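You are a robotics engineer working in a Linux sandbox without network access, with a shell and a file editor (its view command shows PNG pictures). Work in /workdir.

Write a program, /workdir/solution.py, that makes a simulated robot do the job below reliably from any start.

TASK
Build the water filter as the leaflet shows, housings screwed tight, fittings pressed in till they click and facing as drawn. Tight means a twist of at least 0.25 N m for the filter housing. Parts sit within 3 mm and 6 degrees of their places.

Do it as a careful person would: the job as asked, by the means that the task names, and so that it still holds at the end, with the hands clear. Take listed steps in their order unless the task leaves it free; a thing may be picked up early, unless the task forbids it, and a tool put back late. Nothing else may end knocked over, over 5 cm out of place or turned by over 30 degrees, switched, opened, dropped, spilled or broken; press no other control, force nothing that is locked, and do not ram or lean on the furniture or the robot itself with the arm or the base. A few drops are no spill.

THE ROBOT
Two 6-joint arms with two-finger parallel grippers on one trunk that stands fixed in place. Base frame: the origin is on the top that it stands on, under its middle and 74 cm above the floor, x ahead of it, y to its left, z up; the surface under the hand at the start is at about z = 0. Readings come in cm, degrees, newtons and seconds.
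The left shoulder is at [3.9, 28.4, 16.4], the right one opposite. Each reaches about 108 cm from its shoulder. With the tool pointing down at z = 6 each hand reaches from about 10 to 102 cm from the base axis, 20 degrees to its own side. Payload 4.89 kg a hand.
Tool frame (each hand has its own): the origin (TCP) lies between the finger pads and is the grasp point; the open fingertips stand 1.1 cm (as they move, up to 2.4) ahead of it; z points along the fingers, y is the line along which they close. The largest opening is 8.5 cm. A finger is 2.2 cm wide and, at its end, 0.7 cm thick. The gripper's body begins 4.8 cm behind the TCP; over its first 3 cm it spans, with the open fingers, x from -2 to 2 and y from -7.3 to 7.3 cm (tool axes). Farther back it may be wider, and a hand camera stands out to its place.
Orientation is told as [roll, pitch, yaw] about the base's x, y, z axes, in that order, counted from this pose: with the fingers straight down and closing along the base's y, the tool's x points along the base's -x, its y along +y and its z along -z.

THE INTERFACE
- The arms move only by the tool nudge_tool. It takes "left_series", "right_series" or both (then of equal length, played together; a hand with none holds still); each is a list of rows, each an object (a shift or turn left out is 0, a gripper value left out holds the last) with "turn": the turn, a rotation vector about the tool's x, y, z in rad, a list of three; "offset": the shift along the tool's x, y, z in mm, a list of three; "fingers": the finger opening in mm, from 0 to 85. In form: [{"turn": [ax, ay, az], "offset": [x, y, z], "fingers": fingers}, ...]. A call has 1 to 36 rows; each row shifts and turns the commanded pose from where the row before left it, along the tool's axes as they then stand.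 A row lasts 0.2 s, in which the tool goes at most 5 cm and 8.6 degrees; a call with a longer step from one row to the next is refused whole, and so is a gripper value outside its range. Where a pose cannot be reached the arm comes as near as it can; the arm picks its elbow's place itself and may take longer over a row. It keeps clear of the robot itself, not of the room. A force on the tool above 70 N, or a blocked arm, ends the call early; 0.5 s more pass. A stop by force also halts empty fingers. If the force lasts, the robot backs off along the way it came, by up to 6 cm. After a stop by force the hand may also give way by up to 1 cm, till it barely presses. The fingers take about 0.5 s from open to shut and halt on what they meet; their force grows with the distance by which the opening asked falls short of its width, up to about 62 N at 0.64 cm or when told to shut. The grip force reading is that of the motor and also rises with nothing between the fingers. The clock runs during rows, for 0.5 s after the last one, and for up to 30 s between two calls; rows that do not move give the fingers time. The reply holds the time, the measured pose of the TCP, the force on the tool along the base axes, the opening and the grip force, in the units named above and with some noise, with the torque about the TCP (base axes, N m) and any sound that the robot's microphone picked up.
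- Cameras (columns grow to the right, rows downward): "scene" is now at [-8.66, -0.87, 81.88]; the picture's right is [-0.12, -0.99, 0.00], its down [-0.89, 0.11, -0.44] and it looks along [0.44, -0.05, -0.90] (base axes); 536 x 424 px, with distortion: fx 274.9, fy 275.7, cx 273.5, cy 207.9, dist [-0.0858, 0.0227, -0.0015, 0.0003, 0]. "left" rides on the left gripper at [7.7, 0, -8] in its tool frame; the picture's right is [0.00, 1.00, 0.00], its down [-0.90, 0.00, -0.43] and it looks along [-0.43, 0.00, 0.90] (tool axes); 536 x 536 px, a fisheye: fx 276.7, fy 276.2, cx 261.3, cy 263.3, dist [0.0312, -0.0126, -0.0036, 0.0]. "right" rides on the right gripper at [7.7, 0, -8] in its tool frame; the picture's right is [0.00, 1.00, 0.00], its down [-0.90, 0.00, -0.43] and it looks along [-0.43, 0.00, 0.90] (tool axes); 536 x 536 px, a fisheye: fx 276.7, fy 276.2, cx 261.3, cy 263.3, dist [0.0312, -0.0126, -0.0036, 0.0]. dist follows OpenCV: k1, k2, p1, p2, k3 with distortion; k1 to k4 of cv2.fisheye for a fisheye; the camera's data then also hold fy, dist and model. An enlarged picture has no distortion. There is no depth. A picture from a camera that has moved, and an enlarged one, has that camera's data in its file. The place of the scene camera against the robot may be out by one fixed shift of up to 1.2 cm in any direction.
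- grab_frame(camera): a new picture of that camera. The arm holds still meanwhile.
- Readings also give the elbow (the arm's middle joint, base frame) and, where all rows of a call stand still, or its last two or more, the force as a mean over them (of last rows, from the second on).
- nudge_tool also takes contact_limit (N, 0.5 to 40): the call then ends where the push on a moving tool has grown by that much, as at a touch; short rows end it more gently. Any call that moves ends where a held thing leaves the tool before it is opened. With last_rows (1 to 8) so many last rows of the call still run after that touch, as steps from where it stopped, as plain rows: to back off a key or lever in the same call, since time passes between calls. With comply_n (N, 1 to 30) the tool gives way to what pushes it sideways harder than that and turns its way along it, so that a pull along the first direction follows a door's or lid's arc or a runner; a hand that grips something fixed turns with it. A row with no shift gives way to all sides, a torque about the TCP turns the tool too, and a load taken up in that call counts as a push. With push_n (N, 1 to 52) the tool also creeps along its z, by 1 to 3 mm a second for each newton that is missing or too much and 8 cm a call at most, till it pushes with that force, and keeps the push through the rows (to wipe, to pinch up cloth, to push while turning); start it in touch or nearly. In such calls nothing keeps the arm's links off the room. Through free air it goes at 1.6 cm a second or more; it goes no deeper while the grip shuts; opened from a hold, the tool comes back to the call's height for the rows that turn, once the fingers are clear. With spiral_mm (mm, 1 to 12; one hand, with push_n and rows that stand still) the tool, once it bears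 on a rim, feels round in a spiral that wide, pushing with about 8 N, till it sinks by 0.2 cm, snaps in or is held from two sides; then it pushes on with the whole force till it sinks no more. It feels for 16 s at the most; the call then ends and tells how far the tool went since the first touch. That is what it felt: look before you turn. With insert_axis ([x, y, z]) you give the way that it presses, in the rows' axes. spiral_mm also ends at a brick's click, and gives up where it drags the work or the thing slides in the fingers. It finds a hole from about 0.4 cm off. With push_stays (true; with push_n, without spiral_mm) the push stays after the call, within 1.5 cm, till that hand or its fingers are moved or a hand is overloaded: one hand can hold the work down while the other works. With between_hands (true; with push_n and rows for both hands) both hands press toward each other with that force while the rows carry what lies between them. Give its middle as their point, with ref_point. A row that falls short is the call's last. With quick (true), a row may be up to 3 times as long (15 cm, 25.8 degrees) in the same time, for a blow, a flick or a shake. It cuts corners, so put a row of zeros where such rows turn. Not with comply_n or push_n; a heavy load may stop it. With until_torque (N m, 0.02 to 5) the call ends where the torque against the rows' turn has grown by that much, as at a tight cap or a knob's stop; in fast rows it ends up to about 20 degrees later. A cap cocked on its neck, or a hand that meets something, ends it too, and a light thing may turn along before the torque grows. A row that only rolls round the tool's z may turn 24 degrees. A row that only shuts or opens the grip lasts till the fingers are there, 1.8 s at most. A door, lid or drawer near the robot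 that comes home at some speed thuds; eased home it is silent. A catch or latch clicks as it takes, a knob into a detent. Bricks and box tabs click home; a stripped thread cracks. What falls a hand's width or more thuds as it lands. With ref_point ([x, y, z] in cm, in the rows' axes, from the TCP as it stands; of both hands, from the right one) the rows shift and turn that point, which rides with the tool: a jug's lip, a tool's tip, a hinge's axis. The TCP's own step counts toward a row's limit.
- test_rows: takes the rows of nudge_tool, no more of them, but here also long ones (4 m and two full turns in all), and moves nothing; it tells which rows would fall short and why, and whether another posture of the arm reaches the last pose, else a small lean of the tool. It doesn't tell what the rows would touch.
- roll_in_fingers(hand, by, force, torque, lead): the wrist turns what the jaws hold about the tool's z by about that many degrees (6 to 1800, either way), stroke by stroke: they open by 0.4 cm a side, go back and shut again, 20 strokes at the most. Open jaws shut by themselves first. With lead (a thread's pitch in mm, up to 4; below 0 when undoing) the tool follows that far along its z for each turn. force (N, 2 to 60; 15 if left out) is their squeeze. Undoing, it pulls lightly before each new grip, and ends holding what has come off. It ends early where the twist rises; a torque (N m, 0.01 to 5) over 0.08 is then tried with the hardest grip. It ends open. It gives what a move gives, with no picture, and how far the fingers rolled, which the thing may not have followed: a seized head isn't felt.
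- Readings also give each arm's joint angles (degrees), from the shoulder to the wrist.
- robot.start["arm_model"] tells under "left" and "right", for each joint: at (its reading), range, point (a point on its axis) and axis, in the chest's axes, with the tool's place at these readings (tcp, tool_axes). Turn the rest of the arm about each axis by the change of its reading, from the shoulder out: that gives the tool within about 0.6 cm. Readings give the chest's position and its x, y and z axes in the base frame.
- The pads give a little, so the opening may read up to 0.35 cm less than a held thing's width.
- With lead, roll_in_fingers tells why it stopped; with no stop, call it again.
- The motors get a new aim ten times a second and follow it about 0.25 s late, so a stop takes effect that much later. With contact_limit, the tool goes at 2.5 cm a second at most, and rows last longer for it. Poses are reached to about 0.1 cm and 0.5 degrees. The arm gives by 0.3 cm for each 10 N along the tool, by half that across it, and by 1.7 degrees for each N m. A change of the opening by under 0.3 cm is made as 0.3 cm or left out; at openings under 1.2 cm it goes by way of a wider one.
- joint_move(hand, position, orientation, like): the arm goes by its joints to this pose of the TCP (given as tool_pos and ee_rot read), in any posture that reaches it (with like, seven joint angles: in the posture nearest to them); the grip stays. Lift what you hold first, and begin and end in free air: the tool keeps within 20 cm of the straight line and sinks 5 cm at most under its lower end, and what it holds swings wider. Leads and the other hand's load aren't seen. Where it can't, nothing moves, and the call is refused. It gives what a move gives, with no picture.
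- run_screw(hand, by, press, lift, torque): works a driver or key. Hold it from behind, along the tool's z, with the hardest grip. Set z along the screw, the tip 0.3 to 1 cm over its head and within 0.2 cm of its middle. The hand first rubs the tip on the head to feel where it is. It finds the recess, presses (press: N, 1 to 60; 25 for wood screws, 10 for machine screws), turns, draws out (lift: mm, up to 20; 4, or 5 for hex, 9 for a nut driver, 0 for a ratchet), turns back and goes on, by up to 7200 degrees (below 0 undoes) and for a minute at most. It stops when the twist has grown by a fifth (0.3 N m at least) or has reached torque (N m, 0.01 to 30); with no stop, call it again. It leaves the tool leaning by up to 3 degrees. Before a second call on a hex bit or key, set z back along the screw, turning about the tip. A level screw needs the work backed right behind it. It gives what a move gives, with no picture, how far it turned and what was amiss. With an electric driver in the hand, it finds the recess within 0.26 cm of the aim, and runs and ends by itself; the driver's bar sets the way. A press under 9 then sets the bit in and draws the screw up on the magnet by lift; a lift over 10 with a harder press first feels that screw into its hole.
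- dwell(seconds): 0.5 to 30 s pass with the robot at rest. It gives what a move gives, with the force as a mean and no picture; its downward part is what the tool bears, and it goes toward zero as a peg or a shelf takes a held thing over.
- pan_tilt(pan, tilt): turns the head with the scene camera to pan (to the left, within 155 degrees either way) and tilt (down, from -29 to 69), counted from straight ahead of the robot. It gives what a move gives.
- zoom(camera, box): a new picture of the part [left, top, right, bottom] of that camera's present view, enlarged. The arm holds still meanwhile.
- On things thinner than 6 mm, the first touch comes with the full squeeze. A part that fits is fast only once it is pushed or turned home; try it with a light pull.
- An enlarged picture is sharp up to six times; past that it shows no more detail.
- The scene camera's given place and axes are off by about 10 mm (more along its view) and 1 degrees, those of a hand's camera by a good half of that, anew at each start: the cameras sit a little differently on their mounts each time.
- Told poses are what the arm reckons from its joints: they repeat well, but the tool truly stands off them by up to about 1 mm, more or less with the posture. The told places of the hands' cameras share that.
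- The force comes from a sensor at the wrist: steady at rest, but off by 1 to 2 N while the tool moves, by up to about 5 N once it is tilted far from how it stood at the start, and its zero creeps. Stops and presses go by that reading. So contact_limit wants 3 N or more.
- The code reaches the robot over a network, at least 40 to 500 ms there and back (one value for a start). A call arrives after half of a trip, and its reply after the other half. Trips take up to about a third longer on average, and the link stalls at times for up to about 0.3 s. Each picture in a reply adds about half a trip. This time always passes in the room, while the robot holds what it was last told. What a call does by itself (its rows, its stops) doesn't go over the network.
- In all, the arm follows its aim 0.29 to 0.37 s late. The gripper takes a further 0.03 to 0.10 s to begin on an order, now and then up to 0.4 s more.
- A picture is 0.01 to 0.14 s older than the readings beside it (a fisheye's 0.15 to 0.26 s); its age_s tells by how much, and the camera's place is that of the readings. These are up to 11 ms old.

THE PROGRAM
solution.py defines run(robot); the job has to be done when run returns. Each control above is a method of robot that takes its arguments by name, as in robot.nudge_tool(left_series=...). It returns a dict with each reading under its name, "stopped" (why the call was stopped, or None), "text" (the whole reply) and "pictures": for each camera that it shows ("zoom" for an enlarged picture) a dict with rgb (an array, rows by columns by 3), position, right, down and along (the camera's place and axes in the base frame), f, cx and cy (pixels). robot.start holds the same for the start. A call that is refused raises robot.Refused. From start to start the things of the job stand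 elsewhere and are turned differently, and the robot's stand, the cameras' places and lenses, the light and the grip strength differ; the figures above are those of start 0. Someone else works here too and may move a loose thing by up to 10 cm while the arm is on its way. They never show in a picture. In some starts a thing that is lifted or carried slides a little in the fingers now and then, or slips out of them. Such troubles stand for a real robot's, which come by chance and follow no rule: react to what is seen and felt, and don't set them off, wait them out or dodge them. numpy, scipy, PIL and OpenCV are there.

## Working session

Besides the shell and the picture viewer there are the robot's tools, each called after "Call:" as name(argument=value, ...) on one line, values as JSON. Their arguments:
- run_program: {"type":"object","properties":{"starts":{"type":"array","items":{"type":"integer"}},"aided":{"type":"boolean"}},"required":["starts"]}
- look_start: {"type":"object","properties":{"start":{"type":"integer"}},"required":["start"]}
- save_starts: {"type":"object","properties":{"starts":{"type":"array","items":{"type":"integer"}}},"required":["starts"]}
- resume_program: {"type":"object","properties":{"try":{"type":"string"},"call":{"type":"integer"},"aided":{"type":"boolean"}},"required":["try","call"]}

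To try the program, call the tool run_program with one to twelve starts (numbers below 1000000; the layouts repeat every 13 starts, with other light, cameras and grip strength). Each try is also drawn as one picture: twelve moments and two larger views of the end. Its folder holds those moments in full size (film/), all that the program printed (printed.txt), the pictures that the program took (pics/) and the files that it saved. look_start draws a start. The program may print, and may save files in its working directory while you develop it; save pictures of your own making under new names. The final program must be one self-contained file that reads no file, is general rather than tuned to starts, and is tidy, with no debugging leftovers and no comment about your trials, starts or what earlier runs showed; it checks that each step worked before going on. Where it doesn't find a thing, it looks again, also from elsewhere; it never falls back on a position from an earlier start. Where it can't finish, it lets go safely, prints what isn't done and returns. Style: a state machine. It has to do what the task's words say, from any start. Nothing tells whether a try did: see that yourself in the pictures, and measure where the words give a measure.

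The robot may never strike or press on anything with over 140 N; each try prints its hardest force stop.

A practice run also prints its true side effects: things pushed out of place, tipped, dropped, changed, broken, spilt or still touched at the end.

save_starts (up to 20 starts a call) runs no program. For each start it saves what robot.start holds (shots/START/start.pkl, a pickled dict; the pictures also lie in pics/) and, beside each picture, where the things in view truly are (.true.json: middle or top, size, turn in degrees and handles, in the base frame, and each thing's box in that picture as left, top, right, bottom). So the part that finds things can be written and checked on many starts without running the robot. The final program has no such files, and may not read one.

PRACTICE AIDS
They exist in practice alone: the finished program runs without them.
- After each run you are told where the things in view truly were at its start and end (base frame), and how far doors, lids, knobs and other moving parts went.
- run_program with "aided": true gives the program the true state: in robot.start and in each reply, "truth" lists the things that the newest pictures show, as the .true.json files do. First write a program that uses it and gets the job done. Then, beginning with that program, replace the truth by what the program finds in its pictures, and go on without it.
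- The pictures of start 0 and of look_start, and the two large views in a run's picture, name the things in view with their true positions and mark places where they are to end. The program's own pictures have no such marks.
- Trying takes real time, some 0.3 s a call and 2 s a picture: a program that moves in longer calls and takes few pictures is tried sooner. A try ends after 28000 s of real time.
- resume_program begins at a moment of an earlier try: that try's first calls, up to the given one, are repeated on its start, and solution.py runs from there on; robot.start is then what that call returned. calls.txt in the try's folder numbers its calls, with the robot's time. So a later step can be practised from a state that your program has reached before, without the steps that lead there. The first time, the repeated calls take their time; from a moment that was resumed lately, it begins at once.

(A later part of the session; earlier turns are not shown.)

```bash
cd /workdir && cat src/00_head.py src/10_geometry.py src/20_parts.py
```

```text
"""Builds the water filter of the leaflet.

Lengths are in cm, angles in degrees, forces in N. A pose is a 4 x 4 matrix in the robot's base
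frame. Every part has its own frame: z points up as it sits in the finished filter, and the origin
is at its foot.
"""
import contextlib
import itertools

import cv2
import numpy as np
from scipy.spatial.transform import Rotation

# ------------------------------------------------------------------------------------- geometry

X, Y, Z = np.eye(3)


def unit(v):
    v = np.asarray(v, float)
    return v / np.maximum(np.linalg.norm(v, axis=-1, keepdims=True), 1e-9)


def turn(axis, degrees):
    return cv2.Rodrigues(unit(axis) * np.radians(degrees))[0]


def turn_vector(R):
    """The rotation vector of R, in degrees."""
    return np.degrees(Rotation.from_matrix(R).as_rotvec())


def angle(a, b):
    return np.degrees(np.arccos(np.clip(unit(a) @ unit(b), -1, 1)))


def angle_about(axis, a, b):
    """The turn about a unit axis that takes a to b."""
    return np.degrees(np.arctan2(np.cross(a, b) @ axis, a @ b - (a @ axis) * (b @ axis)))


def swing(a, b):
    """The smallest rotation that takes direction a to direction b."""
    axis = np.cross(a, b)
    return turn(axis if np.linalg.norm(axis) > 1e-9 else across(a), angle(a, b))


def across(a):
    return unit(np.cross(a, X if abs(unit(a)[0]) < 0.7 else Y))


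def wrap(degrees):
    return (degrees + 180) % 360 - 180


def tilt(T):
    """How far a pose's z leans from straight up; also for a stack of poses."""
    return np.degrees(np.arccos(np.clip(T[..., 2, 2], -1, 1)))


def pose(position=(0, 0, 0), R=None):
    T = np.eye(4)
    T[:3, 3] = position
    if R is not None:
        T[:3, :3] = R
    return T


def flat_pose(x, y, yaw, z=0.0):
    return pose((x, y, z), turn(Z, yaw))


def inverse(T):
    return pose(-T[:3, :3].T @ T[:3, 3], T[:3, :3].T)


def carry(T, points):
    return np.asarray(points, float) @ T[:3, :3].T + T[:3, 3]


def shifted(T, shift):
    return pose(T[:3, 3] + shift, T[:3, :3])


def pivoted(T, R, point):
    return pose(point + R @ (T[:3, 3] - point), R @ T[:3, :3])


def twisted(T, twist, point):
    """T shifted by twist[:3] and turned about the point by twist[3:] (radians)."""
    return shifted(pivoted(T, cv2.Rodrigues(np.array(twist[3:]))[0], point), twist[:3])


def raised(T, height):
    return shifted(T, Z * height)


def backed(T, distance):
    """T drawn back along its own z."""
    return shifted(T, -distance * T[:3, 2])


def ring(centre, axis, radius):
    return np.array([centre + radius * turn(axis, a) @ across(axis) for a in range(0, 360, 30)])


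def tube(start, end, radius, end_radius=None, bore=0.0, edges=True):
    """A cylinder, cone or pipe. Without edges only its sides show as lines in a picture."""
    return np.r_[start, end, radius, radius if end_radius is None else end_radius, bore, edges]


def lathe(profile, at=(0, 0, 0), axis=Z, bore=0.0):
    """The tubes of a turned body, from its (height, radius) corners."""
    at, axis = np.array(at, float), np.array(axis, float)
    return [tube(at + axis * z0, at + axis * z1, r0, r1, bore)
            for (z0, r0), (z1, r1) in zip(profile, profile[1:]) if z1 > z0]


def box(low, high):
    return np.r_[np.minimum(low, high), np.maximum(low, high)]


class Shape:
    """A rigid body made of tubes and boxes, with printed circles (centre, normal, radius) and lines."""

    def __init__(self, tubes=(), boxes=(), circles=(), lines=(), box_edges=False, step=0.25):
        tubes = np.reshape(tubes, (-1, 10))
        self.boxes = np.reshape(boxes, (-1, 6))
        self.start, self.axis = tubes[:, :3], unit(tubes[:, 3:6] - tubes[:, :3])
        self.length = np.linalg.norm(tubes[:, 3:6] - tubes[:, :3], axis=1)
        self.radii, self.bore, self.step = tubes[:, 6:8], tubes[:, 8], step
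        self.circles, self.lines = list(circles), list(lines)
        for row, axis in zip(tubes[tubes[:, 9] > 0], self.axis[tubes[:, 9] > 0]):
            self.circles += [(centre, axis, r) for centre, outer in ((row[:3], row[6]), (row[3:6], row[7]))
                             for r in (outer, row[8]) if r > 0]
        if box_edges:
            for low_high in self.boxes:
                corners = np.array(list(itertools.product(*low_high.reshape(2, 3).T)))
                self.lines += [(corners[i], corners[i | bit]) for i in range(8) for bit in (1, 2, 4)
                               if not i & bit]
        reach = self.radii.max(axis=1)[:, None] * np.sqrt(np.clip(1 - self.axis ** 2, 0, 1))
        hull = np.vstack([end + side * reach for end in (tubes[:, :3], tubes[:, 3:6]) for side in (-1, 1)]
                         + [self.boxes.reshape(-1, 3), np.reshape(self.lines, (-1, 3))])
        self.centre, self.extent = (hull.min(axis=0) + hull.max(axis=0)) / 2, np.ptp(hull, axis=0) / 2
        self.size = np.linalg.norm(self.extent)
        self._creases = self._skin = self._core = None

    def creases(self):
        """Points on the fixed lines of the shape, and the lines' directions there."""
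        if self._creases is None:
            found = [np.zeros((0, 6))]
            for centre, axis, radius in self.circles:
                a = np.linspace(0, 2 * np.pi, max(14, int(6.3 * radius / self.step)), endpoint=False)[:, None]
                out = np.cos(a) * across(axis) + np.sin(a) * np.cross(axis, across(axis))
                found.append(np.c_[centre + radius * out, np.cross(axis, out)])
            for a, b in np.reshape(self.lines, (-1, 2, 3)):
                n = max(2, int(np.linalg.norm(b - a) / self.step))
                found.append(np.c_[a + (np.arange(n)[:, None] + 0.5) / n * (b - a), np.tile(unit(b - a), (n, 1))])
            found = np.vstack(found)
            self._creases = found[np.sort(np.unique(found[:, :3].round(3) + 0.0, axis=0, return_index=True)[1])]
        return self._creases

    def contour(self, eye):
        """The points of all lines that may show from the eye, and the lines' directions."""
        found = [self.creases()]
        for start, axis, length, (r0, r1) in zip(self.start, self.axis, self.length, self.radii):
            sight = eye - start
            height, out = sight @ axis, sight - (sight @ axis) * axis
            cos = (r0 + (r1 - r0) * height / length) / max(np.linalg.norm(out), 1e-6)
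            n = int(round(length / self.step))
            if abs(cos) < 0.98 and n:
                part = (np.arange(n)[:, None] + 0.5) / n
                for side in (-1, 1):
                    rim = cos * unit(out) + side * np.sqrt(1 - cos * cos) * np.cross(axis, unit(out))
                    line = axis * length + (r1 - r0) * rim
                    found.append(np.c_[start + r0 * rim + part * line, np.tile(unit(line), (n, 1))])
        found = np.vstack(found)
        return found[:, :3], found[:, 3:]

    def first_hit(self, eye, points, slim=0.0):
        """Where the rays from the eye first meet the shape: 1 is at the point, inf is nowhere."""
        ray = points - eye
        hit = np.full(len(points), np.inf)
        if len(self.start):
            sight = eye - self.start
            height, climb = (sight * self.axis).sum(axis=1), ray @ self.axis.T
            climb = np.where(np.abs(climb) < 1e-9, 1e-9, climb)
            a = np.maximum((ray * ray).sum(axis=1)[:, None] - climb ** 2, 1e-9)
            middle = (climb * height - ray @ sight.T) / a
            miss = (sight * sight).sum(axis=1) - height ** 2 - a * middle ** 2
            outer = np.sqrt(np.maximum((self.radii.min(axis=1) - slim) ** 2 - miss, 0) / a)
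            inner = np.sqrt(np.maximum(((self.bore + slim) * (self.bore > 0)) ** 2 - miss, 0) / a)
            t0, t1 = (slim - height) / climb, (self.length - slim - height) / climb
            enter = np.maximum(middle - outer, np.minimum(t0, t1))
            leave = np.minimum(middle + outer, np.maximum(t0, t1))
            enter = np.where(np.abs(enter - middle) < inner, middle + inner, enter)
            hit = np.where((enter < leave) & (enter > 0), enter, np.inf).min(axis=1)
        if len(self.boxes):
            ray = np.where(np.abs(ray) < 1e-9, 1e-9, ray)[:, None]
            t0, t1 = (self.boxes[:, :3] + slim - eye) / ray, (self.boxes[:, 3:] - slim - eye) / ray
            enter, leave = np.minimum(t0, t1).max(axis=2), np.maximum(t0, t1).min(axis=2)
            hit = np.minimum(hit, np.where((enter < leave) & (enter > 0), enter, np.inf).min(axis=1))
        return hit

    def distance(self, points, filled=False):
        """The signed distance of points from the shape; filled takes its pipes as solid."""
        best = np.full(len(points), np.inf)
        if len(self.start):
            height = points @ self.axis.T - (self.start * self.axis).sum(axis=1)
            square = ((points * points).sum(axis=1)[:, None] - 2 * points @ self.start.T
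                      + (self.start * self.start).sum(axis=1))
            off = np.sqrt(np.maximum(square - height ** 2, 0))
            radius = self.radii[:, 0] + np.diff(self.radii)[:, 0] * np.clip(height / self.length, 0, 1)
            side = np.maximum(off - radius, np.where((self.bore > 0) & (not filled), self.bore, -np.inf) - off)
            end = np.abs(height - self.length / 2) - self.length / 2
            best = (np.hypot(np.maximum(side, 0), np.maximum(end, 0))
                    + np.minimum(np.maximum(side, end), 0)).min(axis=1)
        for low_high in self.boxes:
            out = np.maximum(low_high[:3] - points, points - low_high[3:])
            best = np.minimum(best, np.linalg.norm(np.maximum(out, 0), axis=1) + np.minimum(out.max(axis=1), 0))
        return best

    def skin(self):
        """Points spread over the outside of the tubes, as balls of no size."""
        if self._skin is None:
            found = []
            for start, axis, length, (r0, r1) in zip(self.start, self.axis, self.length, self.radii):
                a = np.linspace(0, 2 * np.pi, max(8, int(9 * max(r0, r1))), endpoint=False)[:, None]
                out = np.cos(a) * across(axis) + np.sin(a) * np.cross(axis, across(axis))
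                found += [start + axis * length * part + (r0 + (r1 - r0) * part) * out
                          for part in np.linspace(0, 1, 2 + int(length / 1.2))]
            self._skin = np.pad(np.unique(np.vstack(found).round(3) + 0.0, axis=0), ((0, 0), (0, 1)))
        return self._skin

    def core(self):
        """Two dozen points spread through the bulk of the shape."""
        if self._core is None:
            points = self.centre + self.extent * np.random.default_rng(0).uniform(-1, 1, (3000, 3))
            depth = -self.distance(points)
            self._core = points[depth > 0.4 * depth.max()][:24]
        return self._core


def gaps(balls, bodies, cap=4.0, table=True):
    """How far each ball (x, y, z, radius) keeps from the table and from the bodies (shape, pose)."""
    flat = balls.reshape(-1, 4)
    best = np.minimum(flat[:, 2] - flat[:, 3] if table else np.full(len(flat), cap), cap)
    for shape, T in bodies:
        local = carry(inverse(T), flat[:, :3])
        near = np.flatnonzero((np.abs(local - shape.centre) - shape.extent).max(axis=1) - flat[:, 3] < best)
        if len(near):
            best[near] = np.minimum(best[near], shape.distance(local[near]) - flat[near, 3])
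    return best.reshape(balls.shape[:-1])


def posed(balls, poses):
    """The balls at each of the poses."""
    poses = np.asarray(poses)
    centres = balls[:, :3] @ poses[:, :3, :3].transpose(0, 2, 1) + poses[:, None, :3, 3]
    return np.concatenate([centres, np.broadcast_to(balls[:, 3:], centres.shape[:2] + (1,))], axis=2)


# ---------------------------------------------------------------------------------------- parts

SLAB_TOP, BOSS_TOP, SOCKET_TOP, BOARD_TOP, RAIL_TOP = 3.2, 5.0, 4.6, 1.0, 1.8
STAGES = {'white': -8.5, 'black': 0.0, 'green': 8.5}
PORTS = {'elbow': (-14.3, -2.4), 'gauge': (-14.3, 2.4), 'knob': (14.3, -2.7), 'spout': (14.3, 2.0)}


def base_shape():
    tubes, circles = [], []
    for x in STAGES.values():
        tubes += lathe([(SLAB_TOP, 2.2), (BOSS_TOP, 2.2)], (x, 0, 0), bore=1.825)
        tubes += lathe([(SLAB_TOP, 0.625), (4.53, 0.625), (4.65, 0.505)], (x, 0, 0))
        circles.append((np.array([x, -3.7, 3.25]), Z, 0.714))
    for port, outer, bore in (('elbow', 1.0, 0.575), ('gauge', 0.85, 0.425), ('spout', 1.1, 0.675)):
        tubes += lathe([(SLAB_TOP, outer), (SOCKET_TOP - 0.08, outer)], PORTS[port] + (0,), bore=bore)
        tubes.append(tube(PORTS[port] + (SOCKET_TOP - 0.08,), PORTS[port] + (SOCKET_TOP,), outer))
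    tubes += lathe([(SLAB_TOP, 0.9), (3.84, 0.9), (3.84, 0.4), (4.95, 0.4), (5.05, 0.3)], PORTS['knob'] + (0,))
    return Shape(tubes, [box((-17, -4.8, 0), (17, 4.8, SLAB_TOP))], circles)


def board_shape(holders, rail_middle, rail_gap, rail_length):
    x, y = rail_middle
    rails = [box((x + side * rail_gap - 0.28, y - rail_length, BOARD_TOP),
                 (x + side * rail_gap + 0.28, y + rail_length, RAIL_TOP)) for side in (-1, 1)]
    return Shape([tube((x, y, BOARD_TOP), (x, y, top), r, bore=bore) for x, y, top, r, bore in holders],
                 [box((-12, -12, 0), (12, 12, BOARD_TOP))] + rails, box_edges=True, step=0.4)


def spout_shape():
    bend = np.radians(np.arange(0, 181, 20))
    way = [(0, 0, 4.6)] + [(3 - 3 * np.cos(a), 0, 13.55 + 3 * np.sin(a)) for a in bend] + [(6, 0, 12.1)]
    return Shape(lathe([(0, 0.55), (0.1, 0.65), (1.6, 0.65), (1.6, 1.0), (3.6, 1.0), (4.6, 0.5)])
                 + [tube(a, b, 0.5, edges=False) for a, b in zip(way, way[1:])], circles=[(np.array(way[-1]), Z, 0.5)])


BASE = base_shape()
BOARD = Shape(boxes=[box((-12, -12, 0), (12, 12, BOARD_TOP))], box_edges=True, step=0.5)
LEAFLET = Shape(boxes=[box((0, -21.25, 0), (0.3, 21.25, 30.1))], box_edges=True, step=0.6)
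BOARDS = {'left': board_shape([(-0.2, y, 2.0, 1.0, 0.65) for y in (-7.8, 0, 7.8)], (-7.8, 0), 1.5, 11.1),
          'right': board_shape([(-7.8, 6, 2.6, 0.95, 0.575), (-7.8, 0, 2.6, 0.78, 0.425), (-0.5, 6.8, 3.6, 1.4, 1.05)],
                               (-7.8, -7.4), 0.95, 2.4)}
GASKET = Shape(lathe([(0, 2.68), (0.5, 2.68)], bore=2.25), step=0.2)
CARTRIDGE = Shape(lathe([(0, 1.65), (8.5, 1.65)], bore=0.675), step=0.2)
PLUG = Shape(lathe([(0, 0.52), (0.1, 0.62), (0.8, 0.62), (0.8, 1.49), (1.1, 1.49), (1.1, 0.79), (2.3, 0.79)]), step=0.12)
HOUSING = Shape(lathe([(0, 2.63), (1.9, 2.63)], bore=2.25) + lathe([(1.9, 2.63), (9.5, 2.63), (10, 2.15)]))
ELBOW = Shape(lathe([(0, 0.47), (0.08, 0.55), (1.2, 0.55), (1.2, 1.0), (3.9, 1.0), (4.2, 0.7)])
              + [tube((0.7, 0, 3.03), (2.8, 0, 3.03), 0.79, edges=False), tube((2.8, 0, 3.03), (3.08, 0, 3.03), 0.6)],
              circles=[(np.array([2.8, 0, 3.03]), X, 0.79)], step=0.15)
GAUGE = Shape(lathe([(0, 0.38), (1.2, 0.38)]) + [tube((0, 0, 1.2), (0, 0, 2.4), 0.66, edges=False),
                                                 tube((-0.85, 0, 4.2), (0.85, 0, 4.2), 1.89)], step=0.15)
KNOB = Shape(lathe([(0, 1.22), (1.85, 1.22), (2.0, 1.1)]), circles=[(np.zeros(3), Z, 0.45)], step=0.13)
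COLLAR = Shape(lathe([(0, 1.65), (0.95, 1.65)], bore=1.14), step=0.15)
SPOUT = spout_shape()
```

```bash
cd /workdir && cat src/30_vision.py
```

```text
# --------------------------------------------------------------------------------------- vision

EDGE_STRENGTH, UNKNOWN, TRIES_PER_PLACE = 0.06, 0.3, 6
PAINTS = {  # from the logarithms of red / green, blue / green and green, against the camera's white
    'red': lambda r, b, g: (r - 0.38) / 0.15,
    'blue': lambda r, b, g: np.minimum(b - r - 0.3, b - 0.05) / 0.2,
    'green': lambda r, b, g: np.minimum(-r - 0.2, -b - 0.12) / 0.12,
    'black': lambda r, b, g: np.minimum((-g - 0.65) / 0.3, (0.3 - np.hypot(r - 0.03, b + 0.03)) / 0.1),
    'white': lambda r, b, g: np.minimum((g + 1.2) / 0.35, (0.33 - np.hypot(r - 0.03, b + 0.05)) / 0.1),
    'bluish': lambda r, b, g: (b - r - 0.02) / 0.15,
    'brass': lambda r, b, g: np.minimum(-b - 0.45, r + 0.05) / 0.15,
    'clear': lambda r, b, g: np.minimum((g + 1.2) / 0.3, np.minimum(b - r + 0.28, 0.55 - b + r) / 0.18),
    'metal': lambda r, b, g: np.minimum(0.4 - np.abs(r), 0.3 - b) / 0.12,
    'wood': lambda r, b, g: (r - b - 0.2) / 0.15,
    'any': lambda r, b, g: np.ones_like(g),
}


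class Camera:
    """What has been learnt about one camera: how it sits off its told place, and its white."""

    def __init__(self, name, lens):
        self.name, self.lens = name, lens
        self.fix = np.eye(4)
        self.white = np.maximum(np.percentile(lens['rgb'].reshape(-1, 3), 85, axis=0), 20.0)

    def box_around(self, told, point, width):
        """The part of the full picture that shows a ball of that width around the point."""
        lens = self.lens
        centre = carry(inverse(told @ self.fix), point)
        a = np.linspace(0, 2 * np.pi, 12, endpoint=False)[:, None]
        rim = centre + width / 2 * (np.cos(a) * across(centre) + np.sin(a) * np.cross(unit(centre), across(centre)))
        off = np.linalg.norm(rim[:, :2], axis=1)
        theta = np.minimum(np.arctan2(off, rim[:, 2]), 1.0)
        r = theta if lens['model'] == 'fisheye' else np.tan(theta)
        r = r * (1 + lens['dist'][0] * r ** 2 + lens['dist'][1] * r ** 4)
        pixels = unit(rim[:, :2]) * r[:, None] * (lens['f'], lens['fy']) + (lens['cx'], lens['cy'])
        middle, half = (pixels.min(axis=0) + pixels.max(axis=0)) / 2, max(np.ptp(pixels, axis=0).max() / 2, 45)
        limit = np.array(lens['rgb'].shape[1::-1])
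        half = np.minimum(half, limit / 2)
        middle = np.clip(middle, half, limit - half)
        return [int(v) for v in np.r_[middle - half, middle + half]]


def told_pose(picture):
    axes = np.array([picture['right'], picture['down'], picture['along']]).T
    return pose(picture['position'], Rotation.from_matrix(axes).as_matrix())


class View:
    """An enlarged picture, with the pieces of the robot (shape, pose) that may stand in it."""

    def __init__(self, camera, picture, robot_pieces=()):
        self.camera, self.robot_pieces = camera, list(robot_pieces)
        self.told, self.rgb = told_pose(picture), picture['rgb']
        self.f, self.middle = picture['f'], np.array([picture['cx'], picture['cy']])
        self.limit = np.array(self.rgb.shape[1::-1]) - 1
        self.tones = cv2.GaussianBlur(np.log(self.rgb.astype(np.float32) + 16), (0, 0), 0.9)
        self.cache = {}

    @property
    def T(self):
        return self.told @ self.camera.fix

    @property
    def eye(self):
        return self.T[:3, 3]

    def project(self, points):
        local = carry(inverse(self.T), points)
        return local[..., :2] / np.maximum(local[..., 2:], 0.1) * self.f + self.middle

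    def on_plane(self, pixels, height):
        """The points at that height which show at the pixels."""
        flat = (np.asarray(pixels, float) - self.middle) / self.f
        ray = np.concatenate([flat, np.ones(flat.shape[:-1] + (1,))], axis=-1) @ self.T[:3, :3].T
        return self.eye + ray * (height - self.eye[2]) / np.minimum(ray[..., 2:], -1e-3)

    def inside(self, pixels, border=3):
        return ((pixels > border) & (pixels < self.limit - border)).all(axis=-1)

    def hidden(self, points, others=()):
        """Which points lie behind the robot or behind one of the other bodies (shape, pose)."""
        behind = np.zeros(len(points), bool)
        for shape, T in list(others) + self.robot_pieces:
            back = inverse(T)
            behind |= shape.first_hit(carry(back, self.eye), carry(back, points), -0.05) < 0.999
        return behind

    def edge_planes(self, blur):
        """For each of eight directions, how near each pixel is to a clear edge that runs that way."""
        key = round(2 * blur) / 2
        if key not in self.cache:
            gx, gy = (cv2.Sobel(self.tones, cv2.CV_32F, k, 1 - k) / 4 for k in (1, 0))
            xx, yy, xy = (np.sum(a * b, axis=2) for a, b in ((gx, gx), (gy, gy), (gx, gy)))
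            way, strength = 0.5 * np.arctan2(2 * xy, xx - yy), np.sqrt(np.hypot(xx - yy, 2 * xy))
            pixels, step = self.pixels(), np.dstack([np.cos(way), np.sin(way)])
            ridge = (strength >= sample(strength, pixels + step)) & (strength >= sample(strength, pixels - step))
            clear = ridge * strength ** 2 / (strength ** 2 + (1.5 * EDGE_STRENGTH) ** 2)
            planes, skip = [], 1 + int(key / 4)
            for k in range(8):
                plane = (clear * np.exp(-(np.sin(way - k * np.pi / 8) / 0.4) ** 4)).astype(np.float32)
                plane = cv2.dilate(plane, np.ones((skip, skip)))[skip // 2::skip, skip // 2::skip]
                for axis in (0, 1):
                    plane = np.max([np.roll(plane, d, axis) * np.float32(np.exp(-0.5 * (d * skip / key) ** 2))
                                    for d in range(-int(2 * key / skip), int(2 * key / skip) + 1)], axis=0)
                planes.append(self.masked(cv2.resize(plane, clear.shape[::-1])))
            self.cache[key] = np.array(planes)
        return self.cache[key]

    def paint_plane(self, paint):
        """How well each pixel fits a paint."""
        if paint not in self.cache:
            red, green, blue = np.moveaxis(self.tones - np.log(self.camera.white + 16), 2, 0)
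            fits = np.clip(PAINTS[paint](red - green, blue - green, green), 0, 1)
            self.cache[paint] = self.masked(fits.astype(np.float32))
        return self.cache[paint]

    def pixels(self):
        return np.dstack(np.meshgrid(*(np.arange(n + 1, dtype=np.float32) for n in self.limit)))

    def masked(self, plane):
        """The plane with a frame round it; the frame and whatever the robot covers tell nothing."""
        if 'robot' not in self.cache:
            coarse = self.pixels()[4::8, 4::8]
            covered = self.hidden(self.on_plane(coarse, 0).reshape(-1, 3)).reshape(coarse.shape[:2])
            self.cache['robot'] = cv2.resize(np.uint8(covered), plane.shape[::-1]) > 0
        return np.pad(np.where(self.cache['robot'], np.float32(UNKNOWN), plane), 1, constant_values=UNKNOWN)

    def indices(self, places, offsets):
        """Where each offset from each place shows, as indices into a framed plane."""
        places = carry(inverse(self.T), places).astype(np.float32)[:, None]
        offsets = (offsets @ self.T[:3, :3]).astype(np.float32)
        scale = np.float32(self.f) / np.maximum(places[..., 2] + offsets[:, 2], np.float32(1))
        column, row = (np.clip((places[..., k] + offsets[:, k]) * scale + np.float32(self.middle[k] + 1.5),
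                               0, int(self.limit[k]) + 2).astype(np.int32) for k in (0, 1))
        return row * int(self.limit[0] + 3) + column


def sample(image, pixels):
    pixels = np.asarray(pixels, np.float32)
    return cv2.remap(image, pixels[..., 0], pixels[..., 1], cv2.INTER_LINEAR, borderMode=cv2.BORDER_REPLICATE)


class Outline:
    """The lines of a shape that show in a view, as points in the shape's frame.

    side is 1 or -1 where a line parts the shape from what lies behind it (the sign tells on which
    side the shape is), and 0 on inner lines."""

    def __init__(self, view, shape, T, others=()):
        self.view = view
        eye = carry(inverse(T), view.eye)
        points, along = shape.contour(eye)
        normal = np.cross(along, unit(points - eye))
        keep = (np.linalg.norm(normal, axis=1) > 0.15) & view.inside(view.project(carry(T, points)))
        keep[keep] = shape.first_hit(eye, points[keep], 0.025) > 1
        self.expected = max(keep.sum(), 1)
        keep[keep] = ~view.hidden(carry(T, points[keep]), others)
        self.points, self.along = points[keep], along[keep]
        nudge = 0.16 * unit(normal[keep])
        self.side = (np.isfinite(shape.first_hit(eye, self.points - nudge)).astype(int)
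                     - np.isfinite(shape.first_hit(eye, self.points + nudge)))

    def match(self, T, reach, tint=None):
        """Looks across each line for the nearest clear edge, about `reach` far.

        With a tint (weights of red, green and blue), an outer line only takes an edge at which the
        tint is higher on the shape's side. Returns the points, the directions in which they have
        to move, how far, and how clear the edge was."""
        view, points = self.view, carry(T, self.points)
        if not len(points):
            return points, points, np.zeros(0), np.zeros(0)
        normal = unit(np.cross(self.along @ T[:3, :3].T, points - view.eye))
        pixels = view.project(points)
        forward = unit(view.project(points + 0.01 * self.along @ T[:3, :3].T) - pixels)
        stride = (view.project(points + 0.01 * normal) - pixels) / 0.01
        sideways = forward[:, ::-1] * (1, -1)
        scale = (stride * sideways).sum(axis=1)
        sideways, scale = sideways * np.sign(scale)[:, None], np.abs(scale)
        spread = np.maximum(reach * scale, 1.2)[:, None]
        half = int(min(2.5 * spread.max(), 70)) + 3
        steps = np.arange(-half, half + 1.0)
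        line = pixels[:, None] + sideways[:, None] * steps[:, None]
        tones = sum(sample(view.tones, line + shift * forward[:, None]) for shift in (-1.7, 0, 1.7)) / 3
        rise = tones[:, 2:] - tones[:, :-2]
        strength = np.linalg.norm(rise, axis=2)
        peak = (strength[:, 1:-1] >= strength[:, 2:]) & (strength[:, 1:-1] > strength[:, :-2])
        clear = peak * strength[:, 1:-1] ** 2 / (strength[:, 1:-1] ** 2 + EDGE_STRENGTH ** 2)
        if tint is not None:
            agrees = -self.side[:, None] * (rise[:, 1:-1] @ unit(tint)) / (strength[:, 1:-1] + 1e-6)
            clear = clear * np.where(self.side[:, None] == 0, 1, np.clip(0.4 + 2.5 * agrees, 0.1, 1))
        rows = np.arange(len(points))
        best = (clear * np.exp(-0.5 * (steps[2:-2] / spread) ** 2)).argmax(axis=1)
        before, here, after = (strength[rows, best + k] for k in range(3))
        offset = steps[2:-2][best] + np.clip((after - before) / np.maximum(4 * here - 2 * (before + after), 1e-6), -1, 1)
        weight = clear[rows, best] * np.exp(-0.5 * (offset / (1.5 * spread[:, 0])) ** 2)
        return points, normal, offset / scale, weight


def robust_solve(lever, miss, weight, reach, stiffness, drift):
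    """The step that best moves edge points by `miss`, against springs that hold the unknowns at home."""
    step = np.zeros(lever.shape[1])
    for width in (2.0, 1.0, 0.6):
        w = weight / (1 + ((miss - lever @ step) / (width * reach)) ** 2) / max(reach, 0.08) ** 2
        step = np.linalg.solve(lever.T @ (w[:, None] * lever) + np.diag(stiffness),
                               lever.T @ (w * miss) - stiffness * drift)
    return step


def fit(shape, T, views, reaches, slack, others=(), tint=None, axes=None):
    """Moves a shape until its lines lie on the edges of the views.

    slack tells how far it may be off: three shifts and three turns, along the given axes."""
    axes = np.eye(3) if axes is None else axes
    stiffness = 4 / (np.array(slack, float) * np.repeat([1, np.pi / 180], 3) + 1e-6) ** 2
    drift = np.zeros(6)
    for reach in reaches:
        outlines = [Outline(view, shape, T, others) for view in views]
        for _ in range(2):
            points, normal, miss, weight = map(np.concatenate, zip(*(o.match(T, reach, tint) for o in outlines)))
            centre = carry(T, shape.centre)
            lever = np.c_[normal @ axes, np.cross(points - centre, normal) @ axes]
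            step = robust_solve(lever, miss, weight, reach, stiffness, drift)
            drift += step
            T = twisted(T, np.r_[axes @ step[:3], axes @ step[3:]], centre)
    return T


def agreement(shape, T, views, others=(), tint=None, reach=0.05):
    """The share of a shape's visible lines that lie on edges, and the share that is visible."""
    outlines = [Outline(view, shape, T, others) for view in views]
    weight = np.concatenate([o.match(T, reach, tint)[3] for o in outlines])
    worth = np.concatenate([np.where(o.side == 0, 0.5, 1) for o in outlines])
    return weight @ worth / (worth.sum() + 5), len(weight) / sum(o.expected for o in outlines)


def painted(shape, T, views, paint, others=(), points=None):
    """The share of a shape's visible bulk, or of the given points on its outside, that has the paint."""
    found = []
    for view in views:
        seen = carry(T, shape.core() if points is None else points[shape.first_hit(carry(inverse(T), view.eye), points, 0.05) > 1])
        seen = seen[view.inside(view.project(seen)) & ~view.hidden(seen, others)]
        found.append(view.paint_plane(paint).ravel()[view.indices(seen, np.zeros((1, 3)))].ravel())
    found = np.concatenate(found)
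    return (found.sum() + 0.8) / (len(found) + 2)


def search(shape, paint, attitudes, places, views, tolerance, count):
    """The poses, among all attitudes at all places, at which the views look most like the shape."""
    edges, paints = np.zeros((2, len(attitudes), len(places)), np.float32)
    side = 0.4 * np.linalg.norm(views[0].eye - places.mean(axis=0))
    block = np.unique((places[:, :2] - places[:, :2].min(axis=0)) // side, axis=0, return_inverse=True)[1].ravel()
    for view in views:
        planes = view.edge_planes(max(tolerance * view.f / np.linalg.norm(view.eye - places.mean(axis=0)), 1.5))
        for chosen in (np.flatnonzero(block == k) for k in range(block.max() + 1)):
            middle = places[chosen].mean(axis=0)
            for k, A in enumerate(attitudes):
                eye = carry(inverse(A), view.eye - middle)
                points, along = shape.contour(eye)
                some = np.unique(np.linspace(0, len(points) - 1, 110).astype(int))
                some = some[shape.first_hit(eye, points[some], 0.025) > 1]
                points, along = carry(A, points[some]), along[some] @ A[:3, :3].T
                run = view.project(middle + points + 0.1 * along) - view.project(middle + points)
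                way = np.round(np.arctan2(run[:, 0], -run[:, 1]) * 8 / np.pi).astype(np.int32) % 8
                edges[k, chosen] += planes.ravel()[view.indices(places[chosen], points) + way * planes[0].size].mean(axis=1)
                if paint != 'any':
                    paints[k, chosen] += view.paint_plane(paint).ravel()[
                        view.indices(places[chosen], carry(A, shape.core()))].mean(axis=1)
    scores, found, tried = edges * (0.3 * len(views) + paints), [], np.zeros(len(places), int)
    probes = np.array([carry(A, shape.centre + np.vstack([np.diag(shape.extent), -np.diag(shape.extent)])) for A in attitudes])
    while len(found) < count and scores.max() > 0:
        k, best = np.unravel_index(scores.argmax(), scores.shape)
        found.append(shifted(attitudes[k], places[best]))
        apart = places - places[best]
        near = np.flatnonzero(np.abs(apart).max(axis=1) <= 4 * tolerance)
        scores[:, near] *= np.abs(probes[:, None] + apart[near, None] - probes[k]).max(axis=(2, 3)) > 4 * tolerance
        tried += np.linalg.norm(apart, axis=1) < 8 * tolerance
        scores[:, tried >= TRIES_PER_PLACE] = 0
    return found


def grid(low, high, step, height=0.0):
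    x, y = np.meshgrid(*(np.arange(a, b + 1e-6, step) for a, b in zip(low, high)))
    return np.c_[x.ravel(), y.ravel(), np.full(x.size, height)]


def spot(shape, T, views, span, yaws, tolerance, paint='any', count=3):
    """Finds a flat-lying shape within `span` of T. Returns its agreement and its pose."""
    attitudes = [pose(R=turn(Z, yaw) @ T[:3, :3]) for yaw in yaws]
    places = grid(T[:2, 3] - span, T[:2, 3] + span, 1.2 * tolerance, T[2, 3])
    slack = (2 * tolerance, 2 * tolerance, 0.01, 0.01, 0.01, 3)
    found = [fit(shape, T, views, tolerance * np.array([1, 0.5, 0.25]), slack)
             for T in search(shape, paint, attitudes, places, views, tolerance, count)]
    return max(((agreement(shape, T, views, reach=tolerance / 4)[0] * painted(shape, T, views, paint), T) for T in found),
               key=lambda pair: pair[0])


def facing(base, view):
    """The base's pose or that pose turned end for end, whichever has the black dot where it shows."""
    dots = carry(base, [(dx, side * 3.7 + dy, SLAB_TOP) for side in (-1, 1) for dx in (-0.2, 0.2) for dy in (-0.2, 0.2)])
    front, back = sample(view.tones, view.project(dots)[None]).reshape(2, -1).mean(axis=1)
    return base if front < back else base @ flat_pose(0, 0, 180)


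def adjust(camera, base, sights, reaches, anchors=None):
    """Moves the camera on its mount, and the base on the table, until the sights agree with the pictures.

    A sight is (view, shape, pose), with no pose for the base. With anchors (for each sight, where the
    shape stands before the camera), these take the place of the pictures."""
    stiffness, drift = 4 / np.r_[4, 4, 0.2, [1.0] * 3, [0.02] * 3] ** 2, np.zeros(9)
    for reach in np.repeat(reaches, 2):
        levers, misses, weights = [], [], []
        for k, (view, shape, known) in enumerate(sights):
            T = base if known is None else known
            outline = Outline(view, shape, T)
            points, normal, miss, weight = outline.match(T, reach)
            if anchors:
                miss, weight = ((carry(view.T @ anchors[k], outline.points) - points) * normal).sum(axis=1), weight * 0 + 1
            on_base = np.c_[normal[:, :2], np.cross(points - base[:3, 3], normal)[:, 2]] * (known is None)
            levers.append(np.c_[on_base, -normal @ view.T[:3, :3], -np.cross(points - view.eye, normal) @ view.T[:3, :3]])
            misses.append(miss)
            weights.append(weight)
        step = robust_solve(np.vstack(levers), np.concatenate(misses), np.concatenate(weights), reach, stiffness, drift)
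        drift += step
        base = twisted(base, np.r_[step[:2], 0, 0, 0, step[2]], base[:3, 3])
        camera.fix = camera.fix @ twisted(np.eye(4), step[3:], np.zeros(3))
    return base


def calibrate(camera, base, views, pad_view, pads, tool):
    """Finds how a hand's camera sits on its mount, from views of the base and of the finger pads.

    Returns the base's pose, and how well the worse of the two then agrees with the pictures."""
    camera.fix = np.eye(4)
    base = facing(spot(BASE, base, views[:1], 4, range(-8, 9, 2), 0.3)[1], views[0])
    seen = [spot(BASE, base, [view], 3, range(-4, 5, 2), 0.3)[1] for view in views]
    anchors = [inverse(view.T) @ fit(BASE, T, [view], [0.15, 0.1], (1, 1, 1, 1, 1, 2)) for view, T in zip(views, seen)]
    sights = [(view, BASE, None) for view in views]
    base = adjust(camera, adjust(camera, seen[0], sights, [1, 0.3], anchors), sights, [0.15, 0.08])
    places = carry(tool, grid((-1, -1), (1, 1), 0.04))
    seen = [fit(pads, T, [pad_view], [0.05, 0.03], (0.2, 0.2, 0.5, 0.1, 0.1, 0.5), axes=tool[:3, :3])
            for T in search(pads, 'any', [pose(R=tool[:3, :3])], places, [pad_view], 0.04, 6)]
    seen = [base] * len(views) + [max(seen, key=lambda T: agreement(pads, T, [pad_view], reach=0.02)[0])]
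    sights.append((pad_view, pads, tool))
    base = adjust(camera, base, sights, [0.2], [inverse(view.T) @ T for (view, _, _), T in zip(sights, seen)])
    base = adjust(camera, base, sights, [0.08, 0.05, 0.04])
    top = carry(base, [(x, y, SLAB_TOP) for x in (-11.7, -4.25, 4.25, 11.7) for y in (-3.5, 0, 3.5)])
    camera.white = np.percentile(np.vstack([sample(view.rgb, view.project(top)[None])[0] for view in views]), 60, axis=0)
    return base, min(agreement(BASE, base, views)[0], agreement(pads, tool, [pad_view], reach=0.02)[0])
```

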